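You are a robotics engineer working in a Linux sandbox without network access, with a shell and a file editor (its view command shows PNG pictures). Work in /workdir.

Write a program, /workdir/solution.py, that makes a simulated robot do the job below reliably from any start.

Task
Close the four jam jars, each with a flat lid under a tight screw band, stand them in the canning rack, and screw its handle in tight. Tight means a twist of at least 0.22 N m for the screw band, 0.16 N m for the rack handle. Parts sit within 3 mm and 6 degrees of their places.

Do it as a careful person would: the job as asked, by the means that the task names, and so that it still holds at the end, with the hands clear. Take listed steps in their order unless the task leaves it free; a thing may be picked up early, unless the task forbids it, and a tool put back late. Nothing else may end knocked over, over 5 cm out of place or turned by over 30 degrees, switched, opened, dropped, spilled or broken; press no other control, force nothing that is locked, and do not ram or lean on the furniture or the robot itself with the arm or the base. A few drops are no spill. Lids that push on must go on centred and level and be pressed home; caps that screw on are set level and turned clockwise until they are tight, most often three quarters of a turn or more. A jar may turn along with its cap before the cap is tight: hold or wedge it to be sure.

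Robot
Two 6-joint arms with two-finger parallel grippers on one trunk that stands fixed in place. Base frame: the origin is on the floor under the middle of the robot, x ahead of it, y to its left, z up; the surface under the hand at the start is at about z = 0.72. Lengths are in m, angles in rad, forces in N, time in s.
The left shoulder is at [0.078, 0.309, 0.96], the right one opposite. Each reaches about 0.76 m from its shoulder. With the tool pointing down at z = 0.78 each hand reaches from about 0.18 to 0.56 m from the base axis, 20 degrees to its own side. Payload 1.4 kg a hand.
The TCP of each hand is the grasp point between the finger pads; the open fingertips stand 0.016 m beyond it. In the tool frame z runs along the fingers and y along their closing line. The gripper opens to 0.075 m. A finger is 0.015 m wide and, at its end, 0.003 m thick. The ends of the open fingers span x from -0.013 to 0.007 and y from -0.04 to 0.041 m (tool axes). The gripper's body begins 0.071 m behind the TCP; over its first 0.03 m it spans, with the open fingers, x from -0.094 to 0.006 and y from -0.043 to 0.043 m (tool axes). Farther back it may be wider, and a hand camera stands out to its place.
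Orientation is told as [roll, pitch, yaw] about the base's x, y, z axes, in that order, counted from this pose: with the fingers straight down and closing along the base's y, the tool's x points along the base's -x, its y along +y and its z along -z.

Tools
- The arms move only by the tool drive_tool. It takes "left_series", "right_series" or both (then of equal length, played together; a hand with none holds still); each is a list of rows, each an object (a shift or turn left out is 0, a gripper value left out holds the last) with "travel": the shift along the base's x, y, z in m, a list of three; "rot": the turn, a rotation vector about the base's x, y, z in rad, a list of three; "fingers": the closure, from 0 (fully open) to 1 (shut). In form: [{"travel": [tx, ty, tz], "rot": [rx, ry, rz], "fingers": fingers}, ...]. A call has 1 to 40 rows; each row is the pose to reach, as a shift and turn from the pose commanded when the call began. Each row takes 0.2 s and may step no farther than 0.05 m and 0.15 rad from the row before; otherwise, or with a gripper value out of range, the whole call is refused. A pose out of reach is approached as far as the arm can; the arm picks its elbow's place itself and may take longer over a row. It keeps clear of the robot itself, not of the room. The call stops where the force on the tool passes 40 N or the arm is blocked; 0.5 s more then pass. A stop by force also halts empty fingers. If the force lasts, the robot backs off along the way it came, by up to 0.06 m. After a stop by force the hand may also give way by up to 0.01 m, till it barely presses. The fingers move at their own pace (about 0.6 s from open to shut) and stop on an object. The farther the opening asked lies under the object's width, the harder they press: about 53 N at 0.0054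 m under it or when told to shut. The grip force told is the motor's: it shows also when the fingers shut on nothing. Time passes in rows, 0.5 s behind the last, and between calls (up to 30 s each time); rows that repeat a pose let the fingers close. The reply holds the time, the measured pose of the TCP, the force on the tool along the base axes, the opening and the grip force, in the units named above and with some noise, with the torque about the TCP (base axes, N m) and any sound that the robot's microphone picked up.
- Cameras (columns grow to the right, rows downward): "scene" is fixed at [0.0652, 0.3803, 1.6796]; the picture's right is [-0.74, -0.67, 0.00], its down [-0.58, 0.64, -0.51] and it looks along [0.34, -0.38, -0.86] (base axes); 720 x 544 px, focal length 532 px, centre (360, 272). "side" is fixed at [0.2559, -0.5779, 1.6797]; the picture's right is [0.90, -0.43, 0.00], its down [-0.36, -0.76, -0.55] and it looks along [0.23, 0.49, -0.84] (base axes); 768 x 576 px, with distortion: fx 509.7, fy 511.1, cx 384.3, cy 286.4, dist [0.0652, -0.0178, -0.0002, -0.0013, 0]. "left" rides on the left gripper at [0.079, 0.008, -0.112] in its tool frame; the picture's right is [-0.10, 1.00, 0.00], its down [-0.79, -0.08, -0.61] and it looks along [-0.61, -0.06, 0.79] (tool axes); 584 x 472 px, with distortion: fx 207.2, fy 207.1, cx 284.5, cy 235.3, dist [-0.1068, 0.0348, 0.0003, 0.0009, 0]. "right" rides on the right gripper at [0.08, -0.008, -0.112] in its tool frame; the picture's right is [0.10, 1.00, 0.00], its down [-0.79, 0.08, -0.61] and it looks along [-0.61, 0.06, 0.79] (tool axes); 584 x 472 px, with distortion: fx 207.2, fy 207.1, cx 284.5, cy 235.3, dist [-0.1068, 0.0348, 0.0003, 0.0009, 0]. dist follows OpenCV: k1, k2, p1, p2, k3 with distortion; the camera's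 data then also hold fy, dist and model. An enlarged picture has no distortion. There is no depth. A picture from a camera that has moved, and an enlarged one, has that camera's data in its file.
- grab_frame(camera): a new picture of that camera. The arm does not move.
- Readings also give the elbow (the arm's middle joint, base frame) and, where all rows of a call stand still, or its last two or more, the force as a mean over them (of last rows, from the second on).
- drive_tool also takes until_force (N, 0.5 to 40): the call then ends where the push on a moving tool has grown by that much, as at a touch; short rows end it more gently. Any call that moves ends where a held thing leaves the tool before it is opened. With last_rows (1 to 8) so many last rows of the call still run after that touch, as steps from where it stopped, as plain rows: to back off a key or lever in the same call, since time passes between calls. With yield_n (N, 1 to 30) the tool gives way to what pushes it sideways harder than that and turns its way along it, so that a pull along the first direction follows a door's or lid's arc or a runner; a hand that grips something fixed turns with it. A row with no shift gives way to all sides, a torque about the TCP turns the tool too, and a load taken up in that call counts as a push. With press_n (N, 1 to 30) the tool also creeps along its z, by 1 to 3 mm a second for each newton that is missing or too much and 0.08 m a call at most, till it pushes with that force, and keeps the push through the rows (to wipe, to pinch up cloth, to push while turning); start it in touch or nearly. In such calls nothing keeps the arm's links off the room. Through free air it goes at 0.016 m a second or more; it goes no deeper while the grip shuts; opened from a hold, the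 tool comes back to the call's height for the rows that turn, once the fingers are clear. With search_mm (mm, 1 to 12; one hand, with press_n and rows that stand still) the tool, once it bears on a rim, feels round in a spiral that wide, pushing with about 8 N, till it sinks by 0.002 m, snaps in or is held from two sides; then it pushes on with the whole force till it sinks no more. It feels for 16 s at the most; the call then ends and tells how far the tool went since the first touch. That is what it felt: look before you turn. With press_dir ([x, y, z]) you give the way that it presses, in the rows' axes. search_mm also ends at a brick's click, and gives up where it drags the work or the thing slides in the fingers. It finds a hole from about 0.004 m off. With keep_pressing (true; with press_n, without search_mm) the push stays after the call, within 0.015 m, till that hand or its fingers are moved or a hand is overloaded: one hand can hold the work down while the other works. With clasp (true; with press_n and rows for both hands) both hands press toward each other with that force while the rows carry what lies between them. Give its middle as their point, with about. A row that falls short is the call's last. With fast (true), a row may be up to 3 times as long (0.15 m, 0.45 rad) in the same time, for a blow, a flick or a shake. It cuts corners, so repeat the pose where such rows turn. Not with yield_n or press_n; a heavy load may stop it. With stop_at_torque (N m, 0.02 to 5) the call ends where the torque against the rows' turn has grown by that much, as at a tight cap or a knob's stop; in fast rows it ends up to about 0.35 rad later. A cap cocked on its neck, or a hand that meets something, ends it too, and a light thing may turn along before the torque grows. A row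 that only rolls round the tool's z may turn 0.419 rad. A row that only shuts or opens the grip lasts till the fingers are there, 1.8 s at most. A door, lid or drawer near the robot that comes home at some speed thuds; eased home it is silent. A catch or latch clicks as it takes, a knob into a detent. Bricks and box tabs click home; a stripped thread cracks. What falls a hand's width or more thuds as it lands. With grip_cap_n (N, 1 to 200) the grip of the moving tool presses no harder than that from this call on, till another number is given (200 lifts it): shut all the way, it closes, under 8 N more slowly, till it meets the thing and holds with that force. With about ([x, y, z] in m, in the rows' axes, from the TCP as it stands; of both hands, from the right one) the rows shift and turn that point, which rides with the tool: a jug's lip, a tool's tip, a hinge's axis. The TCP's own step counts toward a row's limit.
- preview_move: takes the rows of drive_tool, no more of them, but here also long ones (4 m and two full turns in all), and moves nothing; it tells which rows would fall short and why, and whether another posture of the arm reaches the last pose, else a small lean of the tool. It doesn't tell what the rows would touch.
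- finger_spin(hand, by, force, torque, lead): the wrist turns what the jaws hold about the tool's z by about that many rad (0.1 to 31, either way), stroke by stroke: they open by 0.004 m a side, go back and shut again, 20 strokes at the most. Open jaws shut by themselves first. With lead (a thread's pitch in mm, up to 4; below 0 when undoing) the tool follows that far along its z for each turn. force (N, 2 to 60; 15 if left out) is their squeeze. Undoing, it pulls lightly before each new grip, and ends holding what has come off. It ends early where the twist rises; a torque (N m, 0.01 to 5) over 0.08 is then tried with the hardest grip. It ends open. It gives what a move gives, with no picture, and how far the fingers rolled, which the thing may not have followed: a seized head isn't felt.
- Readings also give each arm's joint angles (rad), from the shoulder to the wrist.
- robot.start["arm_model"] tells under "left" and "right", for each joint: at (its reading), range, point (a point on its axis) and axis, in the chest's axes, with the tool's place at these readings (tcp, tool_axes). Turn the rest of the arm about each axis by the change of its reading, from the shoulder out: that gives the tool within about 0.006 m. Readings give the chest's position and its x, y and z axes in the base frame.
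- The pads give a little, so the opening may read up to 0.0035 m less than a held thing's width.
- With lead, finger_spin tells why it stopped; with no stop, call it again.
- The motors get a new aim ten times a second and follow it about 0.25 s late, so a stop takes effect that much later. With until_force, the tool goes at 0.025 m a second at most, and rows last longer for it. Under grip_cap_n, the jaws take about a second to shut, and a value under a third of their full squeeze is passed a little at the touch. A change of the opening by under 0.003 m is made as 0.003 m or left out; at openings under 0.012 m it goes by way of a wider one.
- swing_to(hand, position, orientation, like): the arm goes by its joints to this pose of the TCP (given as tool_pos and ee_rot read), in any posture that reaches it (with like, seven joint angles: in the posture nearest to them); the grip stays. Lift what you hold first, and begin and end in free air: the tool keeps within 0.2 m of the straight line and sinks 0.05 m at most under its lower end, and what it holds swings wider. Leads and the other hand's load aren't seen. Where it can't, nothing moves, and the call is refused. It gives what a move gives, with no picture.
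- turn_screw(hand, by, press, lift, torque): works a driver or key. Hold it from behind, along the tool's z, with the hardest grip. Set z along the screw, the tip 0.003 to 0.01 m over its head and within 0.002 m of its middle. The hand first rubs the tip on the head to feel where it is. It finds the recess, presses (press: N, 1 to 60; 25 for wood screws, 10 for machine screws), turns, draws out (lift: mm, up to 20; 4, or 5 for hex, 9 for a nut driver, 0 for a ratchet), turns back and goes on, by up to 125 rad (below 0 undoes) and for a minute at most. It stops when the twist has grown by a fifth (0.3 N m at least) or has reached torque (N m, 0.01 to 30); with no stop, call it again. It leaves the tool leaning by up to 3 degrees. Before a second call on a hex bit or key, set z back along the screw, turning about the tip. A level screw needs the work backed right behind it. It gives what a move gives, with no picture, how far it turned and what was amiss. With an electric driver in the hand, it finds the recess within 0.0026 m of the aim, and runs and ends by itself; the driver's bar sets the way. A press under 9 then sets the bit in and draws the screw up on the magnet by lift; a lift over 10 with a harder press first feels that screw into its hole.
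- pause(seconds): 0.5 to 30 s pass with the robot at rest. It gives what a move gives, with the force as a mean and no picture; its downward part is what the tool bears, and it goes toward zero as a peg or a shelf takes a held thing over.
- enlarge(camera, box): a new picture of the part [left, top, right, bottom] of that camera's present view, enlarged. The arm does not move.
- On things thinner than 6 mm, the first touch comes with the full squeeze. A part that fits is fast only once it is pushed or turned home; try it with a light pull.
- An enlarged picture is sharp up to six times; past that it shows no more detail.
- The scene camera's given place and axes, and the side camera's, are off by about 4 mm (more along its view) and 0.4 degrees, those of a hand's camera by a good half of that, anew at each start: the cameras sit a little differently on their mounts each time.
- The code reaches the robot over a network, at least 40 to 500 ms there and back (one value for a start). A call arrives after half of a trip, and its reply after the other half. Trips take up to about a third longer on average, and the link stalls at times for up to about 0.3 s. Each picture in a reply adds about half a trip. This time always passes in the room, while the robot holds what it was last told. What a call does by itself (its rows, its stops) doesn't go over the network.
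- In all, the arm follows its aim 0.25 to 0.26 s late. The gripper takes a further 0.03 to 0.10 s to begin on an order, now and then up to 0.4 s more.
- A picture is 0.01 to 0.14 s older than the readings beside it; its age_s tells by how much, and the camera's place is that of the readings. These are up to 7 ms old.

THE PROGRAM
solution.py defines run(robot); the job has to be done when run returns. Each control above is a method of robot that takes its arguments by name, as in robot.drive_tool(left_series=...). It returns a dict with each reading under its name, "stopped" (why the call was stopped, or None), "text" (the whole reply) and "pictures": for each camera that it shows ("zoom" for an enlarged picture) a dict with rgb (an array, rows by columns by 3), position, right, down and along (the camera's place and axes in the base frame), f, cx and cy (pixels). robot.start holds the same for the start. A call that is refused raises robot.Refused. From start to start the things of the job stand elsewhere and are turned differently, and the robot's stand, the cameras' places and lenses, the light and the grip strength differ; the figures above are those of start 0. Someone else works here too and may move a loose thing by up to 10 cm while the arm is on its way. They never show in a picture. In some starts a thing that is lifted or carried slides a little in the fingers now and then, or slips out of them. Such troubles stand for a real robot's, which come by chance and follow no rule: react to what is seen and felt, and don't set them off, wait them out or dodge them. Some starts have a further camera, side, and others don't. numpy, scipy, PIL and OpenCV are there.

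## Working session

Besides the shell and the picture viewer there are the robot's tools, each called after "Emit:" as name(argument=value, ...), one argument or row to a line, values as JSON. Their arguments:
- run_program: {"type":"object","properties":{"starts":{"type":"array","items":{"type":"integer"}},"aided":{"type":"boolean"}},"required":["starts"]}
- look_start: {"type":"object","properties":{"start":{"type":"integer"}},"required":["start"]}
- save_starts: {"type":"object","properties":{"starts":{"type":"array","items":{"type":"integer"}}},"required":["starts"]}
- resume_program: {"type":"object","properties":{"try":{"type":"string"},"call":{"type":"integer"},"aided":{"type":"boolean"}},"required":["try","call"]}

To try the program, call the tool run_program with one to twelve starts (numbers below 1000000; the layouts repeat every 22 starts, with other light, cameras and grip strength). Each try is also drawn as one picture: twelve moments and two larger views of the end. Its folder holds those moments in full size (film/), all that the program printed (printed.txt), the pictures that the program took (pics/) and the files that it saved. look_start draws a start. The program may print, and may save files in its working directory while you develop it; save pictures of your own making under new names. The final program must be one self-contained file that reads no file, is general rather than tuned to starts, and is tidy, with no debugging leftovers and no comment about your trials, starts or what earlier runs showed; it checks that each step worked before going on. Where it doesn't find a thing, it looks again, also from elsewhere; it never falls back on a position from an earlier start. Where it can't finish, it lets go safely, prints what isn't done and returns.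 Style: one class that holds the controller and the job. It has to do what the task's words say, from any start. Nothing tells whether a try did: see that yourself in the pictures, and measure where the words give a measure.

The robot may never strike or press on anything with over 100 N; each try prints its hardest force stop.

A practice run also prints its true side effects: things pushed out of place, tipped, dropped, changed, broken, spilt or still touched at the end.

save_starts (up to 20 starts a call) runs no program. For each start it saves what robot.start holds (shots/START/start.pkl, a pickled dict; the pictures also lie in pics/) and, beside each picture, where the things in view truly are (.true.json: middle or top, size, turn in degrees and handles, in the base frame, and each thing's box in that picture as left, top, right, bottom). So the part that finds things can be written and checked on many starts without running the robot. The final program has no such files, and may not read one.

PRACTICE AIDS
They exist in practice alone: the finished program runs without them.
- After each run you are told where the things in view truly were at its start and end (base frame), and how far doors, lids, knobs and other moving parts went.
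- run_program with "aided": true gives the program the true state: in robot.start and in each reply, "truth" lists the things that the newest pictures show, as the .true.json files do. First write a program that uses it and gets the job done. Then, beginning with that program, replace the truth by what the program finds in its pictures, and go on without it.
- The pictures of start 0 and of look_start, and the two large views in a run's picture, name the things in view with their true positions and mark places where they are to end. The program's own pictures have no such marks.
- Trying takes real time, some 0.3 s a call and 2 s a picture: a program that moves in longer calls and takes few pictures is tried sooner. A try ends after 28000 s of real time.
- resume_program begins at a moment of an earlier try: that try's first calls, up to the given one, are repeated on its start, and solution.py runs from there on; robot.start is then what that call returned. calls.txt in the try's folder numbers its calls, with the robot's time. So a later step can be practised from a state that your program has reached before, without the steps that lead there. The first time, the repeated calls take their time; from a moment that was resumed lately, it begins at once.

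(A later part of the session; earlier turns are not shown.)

```bash
cd /workdir; ls; ls src ex; wc -l src/*.py ex/base.py; cat b.sh
```

```text
K.pkl
all.py
b.sh
body.pkl
cal.pkl
ck_0014.pkl
ck_0018.pkl
ck_0034.pkl
ck_0035.pkl
ck_0041.pkl
ck_0042.pkl
ck_0054.pkl
ck_0055.pkl
ck_0056.pkl
ck_0057.pkl
ck_0066.pkl
ck_0067.pkl
ck_0076.pkl
ck_0077.pkl
ck_0078.pkl
ck_0079.pkl
ck_0091.pkl
ck_0095.pkl
ck_0097.pkl
ck_0098.pkl
ck_0099.pkl
ck_0100.pkl
ck_0101.pkl
ck_0108.pkl
ck_0115.pkl
ck_0116.pkl
ck_0117.pkl
ck_0118.pkl
ck_0120.pkl
ck_0121.pkl
ck_0122.pkl
ck_0123.pkl
ck_0124.pkl
ck_0125.pkl
ck_0126.pkl
ck_0128.pkl
ck_0134.pkl
ck_0135.pkl
ck_0141.pkl
ck_0144.pkl
ck_0145.pkl
ck_0146.pkl
ck_0147.pkl
ck_0148.pkl
ck_0149.pkl
ck_0150.pkl
ck_0151.pkl
ck_0152.pkl
ck_0160.pkl
ck_0161.pkl
ck_0162.pkl
ck_0163.pkl
ck_0164.pkl
ck_0169.pkl
ck_0172.pkl
ck_0173.pkl
ck_0174.pkl
ck_0187.pkl
ck_0191.pkl
ck_0200.pkl
ck_0213.pkl
ck_0214.pkl
ck_0215.pkl
ck_0216.pkl
ck_0217.pkl
ck_0218.pkl
ck_0219.pkl
ck_0220.pkl
ck_0221.pkl
ck_0222.pkl
ck_0231.pkl
ck_0232.pkl
ck_0233.pkl
ck_0235.pkl
ck_0238.pkl
ck_0239.pkl
ck_0240.pkl
ck_0241.pkl
ck_0242.pkl
ck_0246.pkl
ck_0247.pkl
ck_0249.pkl
ck_0251.pkl
ck_0255.pkl
ck_0256.pkl
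ck_0257.pkl
ck_0259.pkl
ck_0262.pkl
ck_0264.pkl
ck_0265.pkl
ck_0266.pkl
ck_0267.pkl
ck_0269.pkl
ck_0270.pkl
ck_0272.pkl
ck_0278.pkl
ck_0279.pkl
ck_0280.pkl
ck_0281.pkl
ck_0282.pkl
ck_0288.pkl
ck_0289.pkl
ck_0294.pkl
ck_0306.pkl
ck_0307.pkl
ck_0323.pkl
ck_0333.pkl
ck_0334.pkl
ck_0336.pkl
ck_0339.pkl
ck_0341.pkl
ck_0349.pkl
ck_0350.pkl
ck_0351.pkl
ck_0357.pkl
ck_0358.pkl
ck_0359.pkl
ck_0360.pkl
ck_0361.pkl
ck_0362.pkl
ck_0364.pkl
ck_0366.pkl
ck_0367.pkl
ck_0374.pkl
ck_0375.pkl
ck_0378.pkl
ck_0381.pkl
ck_0383.pkl
ck_0384.pkl
ck_0385.pkl
ck_0386.pkl
ck_0388.pkl
ck_0390.pkl
ck_0391.pkl
ck_0399.pkl
ck_0400.pkl
ck_0401.pkl
ck_0402.pkl
ck_0404.pkl
ck_0407.pkl
ck_0408.pkl
ck_0410.pkl
ck_0411.pkl
ck_0414.pkl
ck_0427.pkl
ck_0440.pkl
ck_0442.pkl
ck_0451.pkl
ck_0453.pkl
ck_0454.pkl
ck_0455.pkl
ck_0456.pkl
ck_0458.pkl
ck_0461.pkl
ck_0462.pkl
ck_0470.pkl
ck_0471.pkl
ck_0473.pkl
ck_0475.pkl
ck_0476.pkl
ck_0477.pkl
ck_0478.pkl
ck_0479.pkl
ck_0480.pkl
ck_0481.pkl
ck_0482.pkl
ck_0487.pkl
ck_0488.pkl
ck_0491.pkl
ck_0494.pkl
ck_0495.pkl
ck_0499.pkl
ck_0500.pkl
ck_0502.pkl
ck_0503.pkl
ck_0504.pkl
ck_0505.pkl
ck_0511.pkl
ck_0513.pkl
ck_0517.pkl
ck_0518.pkl
ck_0519.pkl
ck_0522.pkl
ck_0524.pkl
ck_0525.pkl
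ck_0526.pkl
ck_0529.pkl
ck_0530.pkl
ck_0533.pkl
ck_0536.pkl
ck_0539.pkl
ck_0542.pkl
ck_0543.pkl
ck_0544.pkl
ck_0547.pkl
ck_0552.pkl
ck_0556.pkl
ck_0560.pkl
ck_0566.pkl
ck_0568.pkl
ck_0569.pkl
ck_0570.pkl
ck_0572.pkl
ck_0573.pkl
ck_0574.pkl
ck_0575.pkl
ck_0576.pkl
ck_0582.pkl
ck_0583.pkl
ck_0584.pkl
ck_0587.pkl
ck_0588.pkl
ck_0589.pkl
ck_0594.pkl
ck_0595.pkl
ck_0596.pkl
ck_0599.pkl
ck_0600.pkl
ck_0601.pkl
ck_0608.pkl
ck_0610.pkl
ck_0613.pkl
ck_0616.pkl
ck_0621.pkl
ck_0623.pkl
ck_0625.pkl
ck_0626.pkl
ck_0627.pkl
ck_0632.pkl
ck_0634.pkl
ck_0636.pkl
ck_0639.pkl
ck_0642.pkl
ck_0647.pkl
ck_0648.pkl
ck_0649.pkl
ck_0652.pkl
ck_0653.pkl
ck_0654.pkl
ck_0657.pkl
ck_0661.pkl
ck_0664.pkl
ck_0665.pkl
ck_0666.pkl
ck_0670.pkl
ck_0674.pkl
ck_0675.pkl
ck_0677.pkl
ck_0679.pkl
ck_0680.pkl
ck_0681.pkl
ck_0682.pkl
ck_0683.pkl
ck_0684.pkl
ck_0687.pkl
ck_0690.pkl
ck_0692.pkl
ck_0695.pkl
ck_0697.pkl
ck_0700.pkl
ck_0701.pkl
ck_0707.pkl
ck_0710.pkl
ck_0711.pkl
ck_0713.pkl
ck_0726.pkl
ck_0738.pkl
ck_0742.pkl
ck_0743.pkl
ck_0745.pkl
ck_0757.pkl
ck_0766.pkl
ck_0774.pkl
ck_0775.pkl
ck_0787.pkl
ck_handle.pkl
ck_racked.pkl
data.pkl
dd.py
dev.py
ex
lab.pkl
lab.py
lab2.py
lg.py
m1.txt
m2.txt
mock.py
mont.py
off.py
pics
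pp.pkl
prof.py
runs
shots
solution.py
src
start0
state.pkl
t1.py
t10.py
t11.py
t12.py
t13.py
t14.py
t15.py
t16.py
t17.py
t18.py
t19.py
t2.py
t20.py
t21.py
t22.py
t23.py
t24.py
t25.py
t26.py
t27.py
t28.py
t3.py
t4.py
t5.py
t6.py
t7.py
t8.py
t9.py
v
v007.pkl
vis.py
ex:
aid11.py
base.py
core.py
e1.py
e10.py
e11.py
e12.py
e13.py
e14.py
e15.py
e16.py
e17.py
e2.py
e3.py
e4.py
e5.py
e6.py
e7.py
e8.py
e9.py

src:
a_geom.py
b_see.py
c_shapes.py
d_arm.py
e2_find.py
e_world.py
f_ctl.py
g_cal.py
h_plan.py
i_pick.py
j_job.py
   73 src/a_geom.py
  219 src/b_see.py
   39 src/c_shapes.py
  215 src/d_arm.py
   88 src/e2_find.py
  153 src/e_world.py
  134 src/f_ctl.py
   81 src/g_cal.py
   44 src/h_plan.py
  236 src/i_pick.py
  153 src/j_job.py
  152 ex/base.py
 1587 total
#!/bin/bash
cd /workdir; cat src/*.py ex/base.py ex/$1.py > solution.py; python3 -c "import solution"
```

```bash
cd /workdir; cat src/a_geom.py src/b_see.py
```

```text
"""Closes four jam jars, stands them in the canning rack and screws in the rack's handle."""
from collections import namedtuple

import cv2
import numpy as np
from scipy.optimize import least_squares
from scipy.spatial.transform import Rotation

UP = np.array([0.0, 0.0, 1.0])
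TABLE_Z, RACK_Z, BOARD_Z = 0.72, 0.724, 0.736


# ---------------------------------------------------------------- geometry

def unit(v):
    v = np.asarray(v, float)
    return v / np.maximum(np.linalg.norm(v, axis=-1, keepdims=True), 1e-12)


def dist(a, b=0.0):
    return float(np.linalg.norm(np.subtract(a, b)))


def rot(v):
    return Rotation.from_rotvec(np.reshape(v, (-1, 3))).as_matrix().reshape(np.shape(v) + (3,))


def rotvec(R):
    return Rotation.from_matrix(np.reshape(R, (-1, 3, 3))).as_rotvec().reshape(np.shape(R)[:-1])


def euler(order, *angles):
    angles = np.stack(np.broadcast_arrays(*angles), -1)
    return Rotation.from_euler(order, angles.reshape(-1, 3)).as_matrix().reshape(angles.shape + (3,))


def heading(angle):
    return np.stack([np.cos(angle), np.sin(angle), np.zeros_like(angle)], -1)


def between(a, b):
    """The angle between two unit vectors."""
    return float(np.arccos(np.clip(np.dot(a, b), -1, 1)))


def align(a, b):
    """The shortest turn that takes unit vector a to unit vector b."""
    return rot(unit(np.cross(a, b) + 1e-9 * np.cross(a, [0.6, 0.8, 0.0])) * between(a, b))


def frame(p, R):
    """The 4 x 4 pose (or poses) with these places and axes."""
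    p, R = np.asarray(p, float), np.asarray(R, float)
    T = np.zeros(np.broadcast_shapes(p.shape[:-1], R.shape[:-2]) + (4, 4))
    T[..., :3, :3], T[..., :3, 3], T[..., 3, 3] = R, p, 1
    return T


def inverse(T):
    return np.linalg.inv(T)


def carry(T, points):
    return np.asarray(points) @ T[:3, :3].T + T[:3, 3]


def shifted(T, shift):
    return frame(T[:3, 3] + shift, T[:3, :3])


def turned(T, turn, about):
    R = rot(turn)
    return frame(about + R @ (T[:3, 3] - about), R @ T[:3, :3])


# ---------------------------------------------------------------- seeing

class View:
    """A distortion-free picture, its camera's pose and its colour features."""

    def __init__(self, picture, pose=None):
        self.pose = camera_pose(picture) if pose is None else pose
        self.f, self.middle = picture["f"], np.array([picture["cx"], picture["cy"]])
        self.rgb = cv2.GaussianBlur(picture["rgb"].astype(np.float32), (0, 0), 0.7)
        self.size = np.array(self.rgb.shape[1::-1])
        self.logs = np.log(self.rgb + 10)
        r, g, b = np.moveaxis(self.logs, -1, 0)
        red, gold = (r - g) - 0.5 * (g - b), (g - b) - 1.5 * (r - g)
        red, gold = (np.maximum(a - np.clip(np.median(a[::8, ::8]), -0.3, 0.4), 0) for a in (red, gold))
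        self.features = np.dstack([np.log1p(3 * red), gold, b - r, (r + g + b) / 3])
        self.clear = np.zeros(self.rgb.shape[:2], np.uint8)
        self.clear[2:-2, 2:-2] = 1

    @property
    def eye(self):
        return self.pose[:3, 3]

    def project(self, points):
        """The pixel places and depths of points."""
        local = (points - self.eye) @ self.pose[:3, :3]
        depth = np.maximum(local[..., 2], 1e-3)
        return self.middle + self.f * local[..., :2] / depth[..., None], depth

    def rays(self, pixels):
        flat = (np.asarray(pixels, float) - self.middle) / self.f
        return unit(np.concatenate([flat, np.ones_like(flat[..., :1])], -1) @ self.pose[:3, :3].T)

    def shows(self, pixels):
        column, row = np.moveaxis(np.clip(pixels, 0, self.size - 1).astype(int), -1, 0)
        return self.clear[row, column] > 0

    def cover(self, points):
        """Leaves out what lies behind the convex body with these corners."""
        pixels, depths = self.project(points)
        if depths.min() > 0.01:
            cv2.fillConvexPoly(self.clear, cv2.convexHull(np.clip(pixels, -20000, 20000).astype(np.int32)), 0)

    def read(self, image, pixels):
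        grid = (pixels - 0.5).astype(np.float32).reshape(-1, pixels.shape[-2], 2)
        values = cv2.remap(image, grid, None, cv2.INTER_LINEAR, borderMode=cv2.BORDER_REPLICATE)
        return values.reshape(pixels.shape[:-1] + (-1,))


def camera_pose(picture):
    axes = np.column_stack([picture["right"], picture["down"], picture["along"]])
    return frame(picture["position"], Rotation.from_matrix(axes).as_matrix())


def cue(red=0.0, gold=0.0, grey=0.0, light=0.0, any_step=0.0):
    """Weights that make the step in the features across an edge (inside less outside) about 1."""
    return np.array([red, gold, grey, light, any_step])


def sharpness(inside, outside):
    """How unlike two colours are, from 0 to 1."""
    step = np.linalg.norm(inside - outside, axis=-1)
    return step / (step + 0.25)


class Shape:
    """A round part: the outline of a stack of cylinders and the circles on their faces.

    cylinders: (radius, bottom, top, cue); circles: (radius, height, cue, weight);
    glass: cylinders that hide nothing, as (radius, bottom, top, cue, weight).
    """

    def __init__(self, cylinders, circles=(), glass=(), pitch=0.004):
        self.solids = np.array([c[:3] for c in cylinders])
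        rows = []
        for r, low, high, colour, weight in [(*c, 1.0) for c in cylinders if c[3] is not None] + list(glass):
            rows += [(r, h, a, 0, 1, (low + high) / 2, weight, *colour)
                     for h in (low, high) for a in self.spread(r, pitch)]
            count = int((high - low) / pitch)
            rows += [(r, h, 0, side, 1, h, weight, *colour) for side in (-1, 1)
                     for h in low + (np.arange(count) + 0.5) * (high - low) / max(count, 1)]
        for r, h, colour, weight in circles:
            rows += [(r, h, a, 0, 0, h, weight, *colour) for a in self.spread(r, pitch)]
        rows = np.array(rows)
        self.r, self.h, self.angle, self.side, self.outline, self.core, self.weight = rows.T[:7]
        self.cues = rows[:, 7:]

    @staticmethod
    def spread(radius, pitch):
        count = max(8, int(2 * np.pi * radius / pitch))
        return (np.arange(count) + 0.5) * 2 * np.pi / count

    def edges(self, places, turns, eye):
        """For each pose: edge points, their outward directions across the line of sight, weights."""
        axis = turns[:, :, 2]
        height = np.sum((eye - places) * axis, -1, keepdims=True)
        radial = eye - places - height * axis
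        reach = np.linalg.norm(radial, axis=-1, keepdims=True) + 1e-9
        first = unit(radial + 1e-9 * turns[:, :, 0])
        angle = self.angle + self.side * np.arccos(np.minimum(self.r / reach, 1))
        cos, sin = np.cos(angle), np.sin(angle)
        local = np.stack([self.r * cos, self.r * sin, self.h + 0 * cos], -1)
        sight = np.stack([reach, 0 * reach, height], -1) - local
        along = np.where(self.side[:, None] == 0, np.stack([-sin, cos, 0 * cos], -1), UP)
        out = unit(np.cross(sight, along))
        out *= np.sign(np.sum(out * (local - self.core[:, None] * UP), -1, keepdims=True))
        weight = self.weight * ((self.side == 0) | (reach > self.r)) * ~self.hidden(local, sight)
        weight = weight * np.linalg.norm(np.cross(unit(sight), along), axis=-1)
        axes = np.stack([first, np.cross(axis, first), axis], 1)
        return places[:, None] + local @ axes, out @ axes, weight

    def hidden(self, local, sight):
        hidden = np.zeros(local.shape[:-1], bool)
        rise = np.where(np.abs(sight[..., 2]) < 1e-9, 1e-9, sight[..., 2])
        flat, run = local[..., :2], sight[..., :2]
        nearest = -np.sum(flat * run, -1) / (np.sum(run * run, -1) + 1e-12)
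        for r, low, high in self.solids:
            a, b = (low + 1e-4 - local[..., 2]) / rise, (high - 1e-4 - local[..., 2]) / rise
            start, end = np.minimum(a, b), np.maximum(a, b)
            start = np.where(self.outline > 0, start, np.maximum(start, 0))
            gap = np.linalg.norm(flat + run * np.clip(nearest, start, end)[..., None], axis=-1)
            hidden |= (start < end) & (gap < r - 5e-5)
        return hidden


class Pattern:
    """Edges that are fixed on a thing, given as outlines with the direction of their outside."""

    def __init__(self, starts, ends, outs, colour, count=1):
        starts, ends = np.array(starts), np.array(ends)
        shares = (np.arange(count) + 0.5)[:, None, None] / count
        self.points = (starts + shares * (ends - starts)).reshape(-1, 3)
        self.alongs, self.outs = np.tile(ends - starts, (count, 1)), np.tile(outs, (count, 1))
        self.cues = np.tile(colour, (len(self.points), 1))

    def edges(self, places, turns, eye):
        axes = turns.transpose(0, 2, 1)
        points = places[:, None] + self.points @ axes
        out = unit(np.cross(eye - points, self.alongs @ axes))
        out *= np.sign(np.sum(out * (self.outs @ axes), -1, keepdims=True))
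        return points, out, np.ones(points.shape[:2])


def contrast(shape, places, turns, view, width):
    """How plainly the edges of each pose show (up to 1), and which share of them is in view."""
    points, out, weight = shape.edges(places, turns, view.eye)
    inner, outer = view.project(points - width * out)[0], view.project(points + width * out)[0]
    step = np.sum((view.read(view.features, inner) - view.read(view.features, outer)) * shape.cues[:, :4], -1)
    if shape.cues[:, 4].any():
        along = (outer - inner)[..., ::-1] * [0.5, -0.5]
        samples = [view.read(view.logs, pixels) for pixels in (inner, outer, inner - along, inner + along)]
        step += shape.cues[:, 4] * (sharpness(*samples[:2]) - sharpness(*samples[2:]))
    seen = weight * view.shows(inner) * view.shows(outer)
    total = seen.sum(-1) + 1e-9
    return np.sum(seen * np.clip(step, -0.5, 1), -1) / total, total / (weight.sum(-1) + 1e-9)


def edge_equations(shape, pose, view, width):
    """Normal equations for the shift and turn that bring the shape's edges onto those seen."""
    points, out, weight = (a[0] for a in shape.edges(pose[None, :3, 3], pose[None, :3, :3], view.eye))
    keep = weight > 0
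    points, out, weight, cues = points[keep], out[keep], weight[keep], shape.cues[keep]
    width = max(width, 2.5 * dist(pose[:3, 3], view.eye) / view.f)
    offsets = np.linspace(-1.6, 1.6, 17) * width
    pixels = view.project(points[:, None] + offsets[:, None] * out[:, None])[0]
    level = np.sum(view.read(view.features, pixels) * cues[:, None, :4], -1)
    colours, logs = view.read(view.rgb, pixels), view.read(view.logs, pixels)
    drop = np.maximum(level[:, :-2] - level[:, 2:] + cues[:, 4:] * sharpness(logs[:, :-2], logs[:, 2:]), 0)
    drop *= np.exp(-0.5 * (offsets[1:-1] / width) ** 2)
    mass = drop * np.linalg.norm(colours[:, :-2] - colours[:, 2:], axis=-1) + 1e-9
    mass /= mass.sum(1, keepdims=True)
    miss = mass @ offsets[1:-1]
    spread = mass @ offsets[1:-1] ** 2 - miss ** 2
    weight = weight * view.shows(pixels).all(1) * np.clip(2.5 * drop.max(1), 0, 1) ** 2
    weight = weight / (1 + (miss / (0.5 * width)) ** 2) / (spread + (0.3 * width) ** 2)
    rows = np.hstack([out, np.cross(points - pose[:3, 3], out)])
    return rows.T @ (weight[:, None] * rows), rows.T @ (weight * miss)


def fit(shape, pose, views, prior, slack, widths=(0.003, 0.002, 0.001, 0.0005)):
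    """Draws a pose onto the edges in the views; slack is how far it may stray from the prior."""
    stiffness = np.diag(1 / np.square(slack))
    for width in np.repeat(widths, 4):
        normal = stiffness.copy()
        pull = stiffness @ np.r_[prior[:3, 3] - pose[:3, 3], rotvec(prior[:3, :3] @ pose[:3, :3].T)]
        for view in views:
            A, b = edge_equations(shape, pose, view, width)
            normal, pull = normal + A, pull + b
        step = np.linalg.solve(normal, pull)
        pose = frame(pose[:3, 3] + step[:3], rot(step[3:]) @ pose[:3, :3])
    return pose


def judge(shape, pose, views, width=0.001):
    """The contrast of one pose, as a mean over the views by how much of it each shows."""
    found = [contrast(shape, pose[None, :3, 3], pose[None, :3, :3], view,
                      max(width, 1.5 * dist(pose[:3, 3], view.eye) / view.f)) for view in views]
    score, share = np.array(found)[..., 0].T
    return float(score @ share / max(share.sum(), 0.7))


def scatter(pose, slack, count):
    """Poses drawn at random round one."""
    noise = np.random.default_rng(count).uniform(-1, 1, (count, 6)) * slack
    noise[0] = 0
    return pose[:3, 3] + noise[:, :3], rot(noise[:, 3:]) @ pose[:3, :3]


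def search(shape, places, turns, views, slack, width=0.003, tries=4):
    """Refines the most promising of many poses; gives the best one and its contrast."""
    scores = 0
    for view in views:
        score, share = contrast(shape, places, turns, view, width)
        scores = scores + score * np.minimum(1, share / 0.7)
    starts = [frame(places[i], turns[i]) for i in np.argsort(-scores)[:tries]]
    widths = np.geomspace(width, 0.0005, 4)
    poses = [fit(shape, start, views, start, slack, widths) for start in starts]
    return max(((pose, judge(shape, pose, views)) for pose in poses), key=lambda found: found[1])
```

```bash
cd /workdir; rm -f ck_0*.pkl; cat src/c_shapes.py src/d_arm.py
```

```text
JAM, BRASS, STEEL = cue(red=1.0, light=-0.8), cue(gold=1.8), cue(grey=2.5)
HOLE, KNOB, EDGE = cue(grey=-0.8, light=-0.6), cue(grey=1.4, light=-0.45), cue(any_step=1.0)
JAM_BODY = (0.0256, -0.027, 0.018, JAM + 0.7 * EDGE)
GLASS = (0.0277, -0.031, 0.018, cue(red=0.4, light=-0.6) + EDGE, 0.7)
METAL, OPENING = 0.6 * STEEL + EDGE, 0.5 * HOLE + EDGE
JAR = Shape([JAM_BODY, (0.0215, 0.018, 0.025, None)], [(0.0215, 0.025, cue(red=0.6) + 1.6 * EDGE, 2.5)], [GLASS])
BANDED_JAR = Shape([JAM_BODY, (0.028, 0.023, 0.037, METAL)], [(0.0209, 0.037, OPENING, 1.0)], [GLASS])
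LID = Shape([(0.02465, 0.0, 0.0007, None)], [(0.0206, 0.002, EDGE, 0.7), (0.01905, 0.0007, EDGE, 0.7)],
            [(0.02465, 0.0007, 0.002, BRASS + 0.7 * EDGE, 1.0)], pitch=0.003)
BAND = Shape([(0.0275, -0.007, 0.007, None)], [(0.02666, 0.007, METAL, 0.7), (0.0209, 0.007, OPENING, 1.0)],
             pitch=0.003)
HANDLE = Shape([(0.0077, -0.051, -0.036, METAL), (0.0038, -0.036, 0.025, METAL), (0.0155, 0.029, 0.045, KNOB + EDGE / 2),
                (0.011, 0.045, 0.051, KNOB + EDGE / 2)], pitch=0.003)
PLATE = Shape([(0.098, -0.004, 0.0, STEEL)], pitch=0.012)
HOLE_PLACES = np.vstack([r * heading(np.arange(n) * 2 * np.pi / n)
                         for r, n in ((0.026, 8), (0.046, 16), (0.066, 20), (0.085, 28))])
HOLE_RIM = np.tile(heading(np.arange(6) * np.pi / 3), (len(HOLE_PLACES), 1))
HOLE_EDGES = np.repeat(HOLE_PLACES, 6, 0) + 0.003 * HOLE_RIM
HOLES = Pattern(HOLE_EDGES - 1e-4 * np.cross(UP, HOLE_RIM), HOLE_EDGES + 1e-4 * np.cross(UP, HOLE_RIM),
                HOLE_RIM, cue(light=-0.9))


def finger_outline(gap):
    """The edges of both fingertips as the hand's own camera sees them, in the tool's frame."""
    line = np.array([(-17.5, 0, 3), (-4, 0, 15), (6, 0, 15), (6, 2.5, 15), (6, 4.7, 3), (6, 7, -10)]) / 1000
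    line[:, 1] += gap / 2
    outs = np.array([(0, -1, 0), (0, -1, 0), (0, 0, 1), (0, 1, 0), (0, 1, 0)])
    starts, ends, outs = (np.vstack([a, a * [1, -1, 1]]) for a in (line[:-1], line[1:], outs))
    return Pattern(starts, ends, outs, KNOB, count=8)


def fit_rack(views, guess, shift, turn, yaw):
    """The rack's pose near a guess: first by its plate's rim, then by the pattern of its holes."""
    slack = np.array([shift, shift, shift, turn, turn, 1e-4])
    pose, _ = search(PLATE, *scatter(guess, slack, 800), views, slack, width=0.008, tries=2)
    fine = [0.002, 0.002, 0.001, 0.01, 0.01, yaw]
    return search(HOLES, *scatter(pose, fine, 300), views, slack + [0, 0, 0, 0, 0, 0.05], tries=2)


# ---------------------------------------------------------------- the arms

OPEN = 0.075
DOWN = np.diag([-1.0, 1.0, -1.0])
UPPER_ARM, FOREARM, FOREARM_BEND, WRIST = 0.264, 0.25224, 0.2402, 0.074
WRIST_TO_TCP = np.array([0.044, 0.0, 0.1662])
JOINT_RANGE = np.array([[-1.4, 1.4], [-1.536, 2.059], [0.4, 3.054], [-1.536, 1.536], [0.035, 3.107],
                        [-2.059, 2.059]])
JOINT_DRAG = np.radians([0.15, 0.8, 0.3, 0.45, 0.4, 0.2])
JOINT_STIFFNESS = np.array([80.0, 80.0, 80.0, 10.0, 10.0, 10.0])
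CREEPING = np.array([0, 0, 0, 1, 1, 1])
JOINT_PLAY = np.radians([0.14, 0.05, 0.01, 0.01, 0.07, 0.05])
# the robot's own beam, trunk and arm posts: how far they reach to the front, the sides and the top
ROBOT_BODY = ((0.178, 0.5, 0.86), (0.165, 0.13, 2.0), (0.125, 0.37, 1.1))


def closure(gap):
    return float(np.clip(1 - gap / OPEN, 0, 1))


def hand_turn(bearing, tilt, spin=0.0):
    """The hand's axes when it points down, spun about itself and then tilted toward a bearing."""
    return euler("ZYZ", bearing, -tilt, spin) @ DOWN


def hand_balls(gap):
    """Balls (x, y, z, radius) that fill the fingers, the palm, the wrist and the camera."""
    rungs = ((14.5, -3.5, 3), (8, -11, 4), (0, -19, 5.5), (-10, -28, 7), (-20, -37, 10), (-33, -60, 16),
             (-46, -84, 22))
    balls = [(x, side * (500 * gap + thick / 2), z, thick / 2) for z, back, thick in rungs
             for x in np.linspace(back, 6 - thick / 2, 3) for side in (-1, 1)]
    balls += [(x, y, -63, 12) for x in (-83, -44, -5) for y in (-45, -15, 15, 45)]
    balls += [(-44, 0, -100, 30), (-44, 0, -135, 30), (-44, 0, -166, 40), (45, 0, -115, 12), (88, 0, -119, 20)]
    return np.array(balls) / 1000


def box(*spans):
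    return np.stack(np.meshgrid(*spans), -1).reshape(-1, 3)


def hand_hulls(gap):
    """The corners of the two fingers, the palm, the wrist and the camera's bracket."""
    finger = np.vstack([box((back, 7.5), (-0.7, thick), z)
                        for z, back, thick in ((17, -6, 4), (-20, -44, 11), (-46, -96, 24))]) + [0, 500 * gap, 0]
    return [hull / 1000 for hull in (finger, finger * [1, -1, 1], box((-96, 7), (-66, 66), (-50, -75)),
                                     box((-80, -8), (-40, 40), (-75, -210)), box((-10, 110), (-28, 28), (-95, -145)))]


class Arm:
    """One arm's kinematics, and how its true pose differs from what its motors tell.

    The errors are the joints' zero points, the shoulder's place and lean, the camera's place
    and lean on the hand, and the links' sag; they are estimated from sightings of the rack.
    """

    USUAL = np.r_[np.zeros(9), np.radians([0, -1, 0]), np.zeros(6), np.radians([0.4, 0.5, -0.2, 0.2, 0.5, 0.45])]
    DOUBT = np.r_[np.radians([1.5, 1, 1, 3, 2.5, 3]), 0.015, 0.012, 0.004, np.radians([0.25, 0.3, 0.1]),
                  0.003, 0.002, 0.003, np.radians([0.2] * 3), np.radians([0.1, 0.4, 0.4, 0.1, 0.15, 0.1])]

    extent = 0.2

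    def __init__(self, name, side):
        self.name, self.side = name, side
        self.shoulder = np.array([0.06, 0.3 * side, 0.96])
        self.usual, self.doubt, self.errors = self.USUAL.copy(), self.DOUBT.copy(), self.USUAL.copy()
        self.sightings = []
        self.joints, self.play, self.gap = None, np.zeros(6), OPEN
        self.command, self.bend, self.unsure = None, np.zeros(6), np.full(6, 0.5)
        self.held, self.pinch, self.grip = None, None, None

    def forward(self, q):
        """The pose that the readings tell at joint angles q."""
        swing, shoulder, elbow, wrist, tip, roll = np.moveaxis(q, -1, 0)
        forearm, lean = shoulder + elbow - FOREARM_BEND, np.pi - shoulder - elbow - wrist
        out = 0.02 + UPPER_ARM * np.sin(shoulder) + FOREARM * np.sin(forearm) + WRIST * np.sin(lean)
        up = UPPER_ARM * np.cos(shoulder) + FOREARM * np.cos(forearm) - WRIST * np.cos(lean)
        R = euler("ZYX", -self.side * swing, -lean, self.side * (tip - np.pi / 2))
        R = R @ rot(self.side * roll[..., None] * UP) @ DOWN
        wrist_place = out[..., None] * heading(-self.side * swing) + up[..., None] * UP
        return frame(self.shoulder + wrist_place + R @ WRIST_TO_TCP, R)

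    def backward(self, T):
        """The joint angles at which the readings tell pose T; the elbow is straight if it is too far."""
        x, z = T[..., :3, 0], T[..., :3, 2]
        wrist_place = T[..., :3, 3] - T[..., :3, :3] @ WRIST_TO_TCP - self.shoulder
        bearing = np.arctan2(wrist_place[..., 1], wrist_place[..., 0])
        outward, across = heading(bearing), heading(bearing + np.pi / 2)
        aside = np.sum(z * across, -1)
        link = unit(z - aside[..., None] * across)
        joint = wrist_place - WRIST * link
        out, up = np.sum(joint * outward, -1) - 0.02, joint[..., 2]
        bend = np.arccos(np.clip((out ** 2 + up ** 2 - UPPER_ARM ** 2 - FOREARM ** 2)
                                 / (2 * UPPER_ARM * FOREARM), -1, 1))
        shoulder = np.arctan2(out, up) - np.arctan2(FOREARM * np.sin(bend), UPPER_ARM + FOREARM * np.cos(bend))
        lean = np.arctan2(np.sum(link * outward, -1), -link[..., 2])
        pivot = np.cross(link, across)
        roll = np.arctan2(np.sum(x * np.cross(z, pivot), -1), -np.sum(x * pivot, -1))
        elbow = bend + FOREARM_BEND
        return np.stack([-self.side * bearing, shoulder, elbow, np.pi - lean - shoulder - elbow,
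                         np.pi / 2 + self.side * np.arcsin(np.clip(aside, -1, 1)), self.side * roll], -1)

    def joint_errors(self, q, errors):
        _, shoulder, elbow, wrist, tip, _ = np.moveaxis(q, -1, 0)
        forearm, lean = np.sin(shoulder + elbow - FOREARM_BEND), np.sin(shoulder + elbow + wrist)
        k, zero = errors[18:], 0 * lean
        return errors[:6] + np.stack([zero, k[0] * np.sin(shoulder) + k[1] * forearm,
                                      k[2] * forearm + k[3] * lean, k[4] * lean, k[5] * np.cos(tip), zero], -1)

    def base(self, errors):
        R = rot(errors[9:12])
        return frame(errors[6:9] + self.shoulder - R @ self.shoulder, R)

    def pose_at(self, q, errors=None):
        """The hand's true pose at joint readings q."""
        errors = self.errors if errors is None else errors
        return self.base(errors) @ self.forward(q + self.joint_errors(q, errors))

    def joints_for(self, T):
        """The joint readings at which the hand truly has pose T."""
        q = self.backward(inverse(self.base(self.errors)) @ T)
        return q - self.joint_errors(q - self.errors[:6], self.errors)

    def mount(self, errors=None):
        errors = self.errors if errors is None else errors
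        return frame(errors[12:15], rot(errors[15:18]))

    @staticmethod
    def room(q):
        """How far joint angles stay from the nearest end of their ranges."""
        return np.minimum(q - JOINT_RANGE[:, 0], JOINT_RANGE[:, 1] - q).min(-1)

    def body_room(self, q):
        """How far the hand stays from the robot's own body at these joint angles."""
        poses, balls = self.forward(q), hand_balls(OPEN)
        x, y, z = (poses[..., k, 3:] + poses[..., k, :3] @ balls[:, :3].T for k in range(3))
        outside = np.min([np.max([x - front, np.abs(y) - side, z - top], 0) for front, side, top in ROBOT_BODY], 0)
        return (outside - balls[:, 3]).min(-1)

    @property
    def pose(self):
        return self.pose_at(self.joints + self.play)

    @property
    def place(self):
        return self.pose[:3, 3]

    def distance(self, points):
        """How far points lie outside the hand."""
        balls = hand_balls(self.gap)
        local = carry(inverse(self.pose), points)
        squares = np.sum(local ** 2, -1)[..., None] - 2 * local @ balls[:, :3].T + np.sum(balls[:, :3] ** 2, 1)
        return (np.sqrt(np.abs(squares)) - balls[:, 3]).min(-1)

    def hulls(self):
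        """The corners of the convex pieces of the hand and then of the links."""
        swing, shoulder, elbow = self.joints[:3]
        angles = np.array([np.pi / 2, shoulder, shoulder + elbow - FOREARM_BEND])[:, None]
        links = np.sin(angles) * heading(-self.side * swing) + np.cos(angles) * UP
        joints = self.shoulder + np.cumsum(links * [[0.02], [UPPER_ARM], [FOREARM]], 0)
        joints = np.vstack([joints, carry(self.pose, -WRIST_TO_TCP)])[:, None] + box(*[(-0.045, 0.045)] * 3)
        return [carry(self.pose, hull) for hull in hand_hulls(self.gap)] + list(np.hstack([joints[:-1], joints[1:]]))

    def bearing(self, place):
        return float(np.arctan2(place[1] - self.shoulder[1], place[0] - self.shoulder[0]))

    def read(self, reply):
        turn = euler("xyz", *reply[self.name + "_ee_rot"])
        joints = self.backward(frame(reply[self.name + "_tool_pos"], turn @ DOWN))
        if self.joints is not None:
            self.play = np.clip(self.play - (joints - self.joints), -JOINT_PLAY, JOINT_PLAY)
        self.joints, self.gap = joints, reply[self.name + "_finger_gap"]
        self.force = np.array(reply[self.name + "_ft_force"])
        self.torque = np.array(reply[self.name + "_ft_torque"])

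    def leads(self, path):
        """How far the command has to be ahead along a path of joint angles to make up for friction."""
        lead, leads = np.clip(self.command - self.joints - self.bend, -2 * JOINT_DRAG, 2 * JOINT_DRAG), []
        for step in np.diff(path, axis=0, prepend=[self.joints]):
            way = np.sign(step)
            lead = lead + way * np.clip(JOINT_DRAG - way * lead, 0, 8 * np.abs(step))
            leads.append(lead)
        return np.array(leads)

    def bends(self, q, push, twist):
        """How far the command has to be ahead of the soft joints to push down and to twist what is held."""
        if not push and not twist:
            return np.zeros_like(q)
        poses = self.pose_at(q[..., None, :] + 1e-4 * np.eye(7, 6))
        heights = poses[..., 2, :] @ [0, 0, 0.01, 1]
        work = push * (heights[..., 6:] - heights[..., :6])
        if twist:
            turns = rotvec(poses[..., 6:, :3, :3].swapaxes(-1, -2) @ poses[..., :6, :3, :3])
            work = work - twist * turns @ self.grip[:3, 2]
        return work / 1e-4 / JOINT_STIFFNESS

    def trim(self, sliding, lead):
        """Corrects the tracked command after a free move: on average the joints rest a lead behind it."""
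        self.command = self.command + sliding * self.unsure * (self.joints + lead - self.command)
        self.unsure = np.where(sliding, np.maximum(self.unsure / (1 + self.unsure), 0.08), self.unsure)

    def calibrate(self):
        """Fits the errors to the sightings; gives how far each of them is then still off."""
        joints, seen, truly = (np.array(a) for a in zip(*self.sightings))

        def misses(errors):
            found = self.pose_at(joints, errors) @ self.mount(errors) @ seen
            turn = rotvec(found[:, :3, :3] @ truly[:, :3, :3].transpose(0, 2, 1))
            return np.hstack([(found[:, :3, 3] - truly[:, :3, 3]) / 0.0006, turn / np.radians(0.1)])

        best = least_squares(lambda x: np.r_[misses(self.usual + x * self.doubt).ravel(), x],
                             (self.errors - self.usual) / self.doubt)
        self.errors = self.usual + best.x * self.doubt
        return np.abs(misses(self.errors)).max(1)
```

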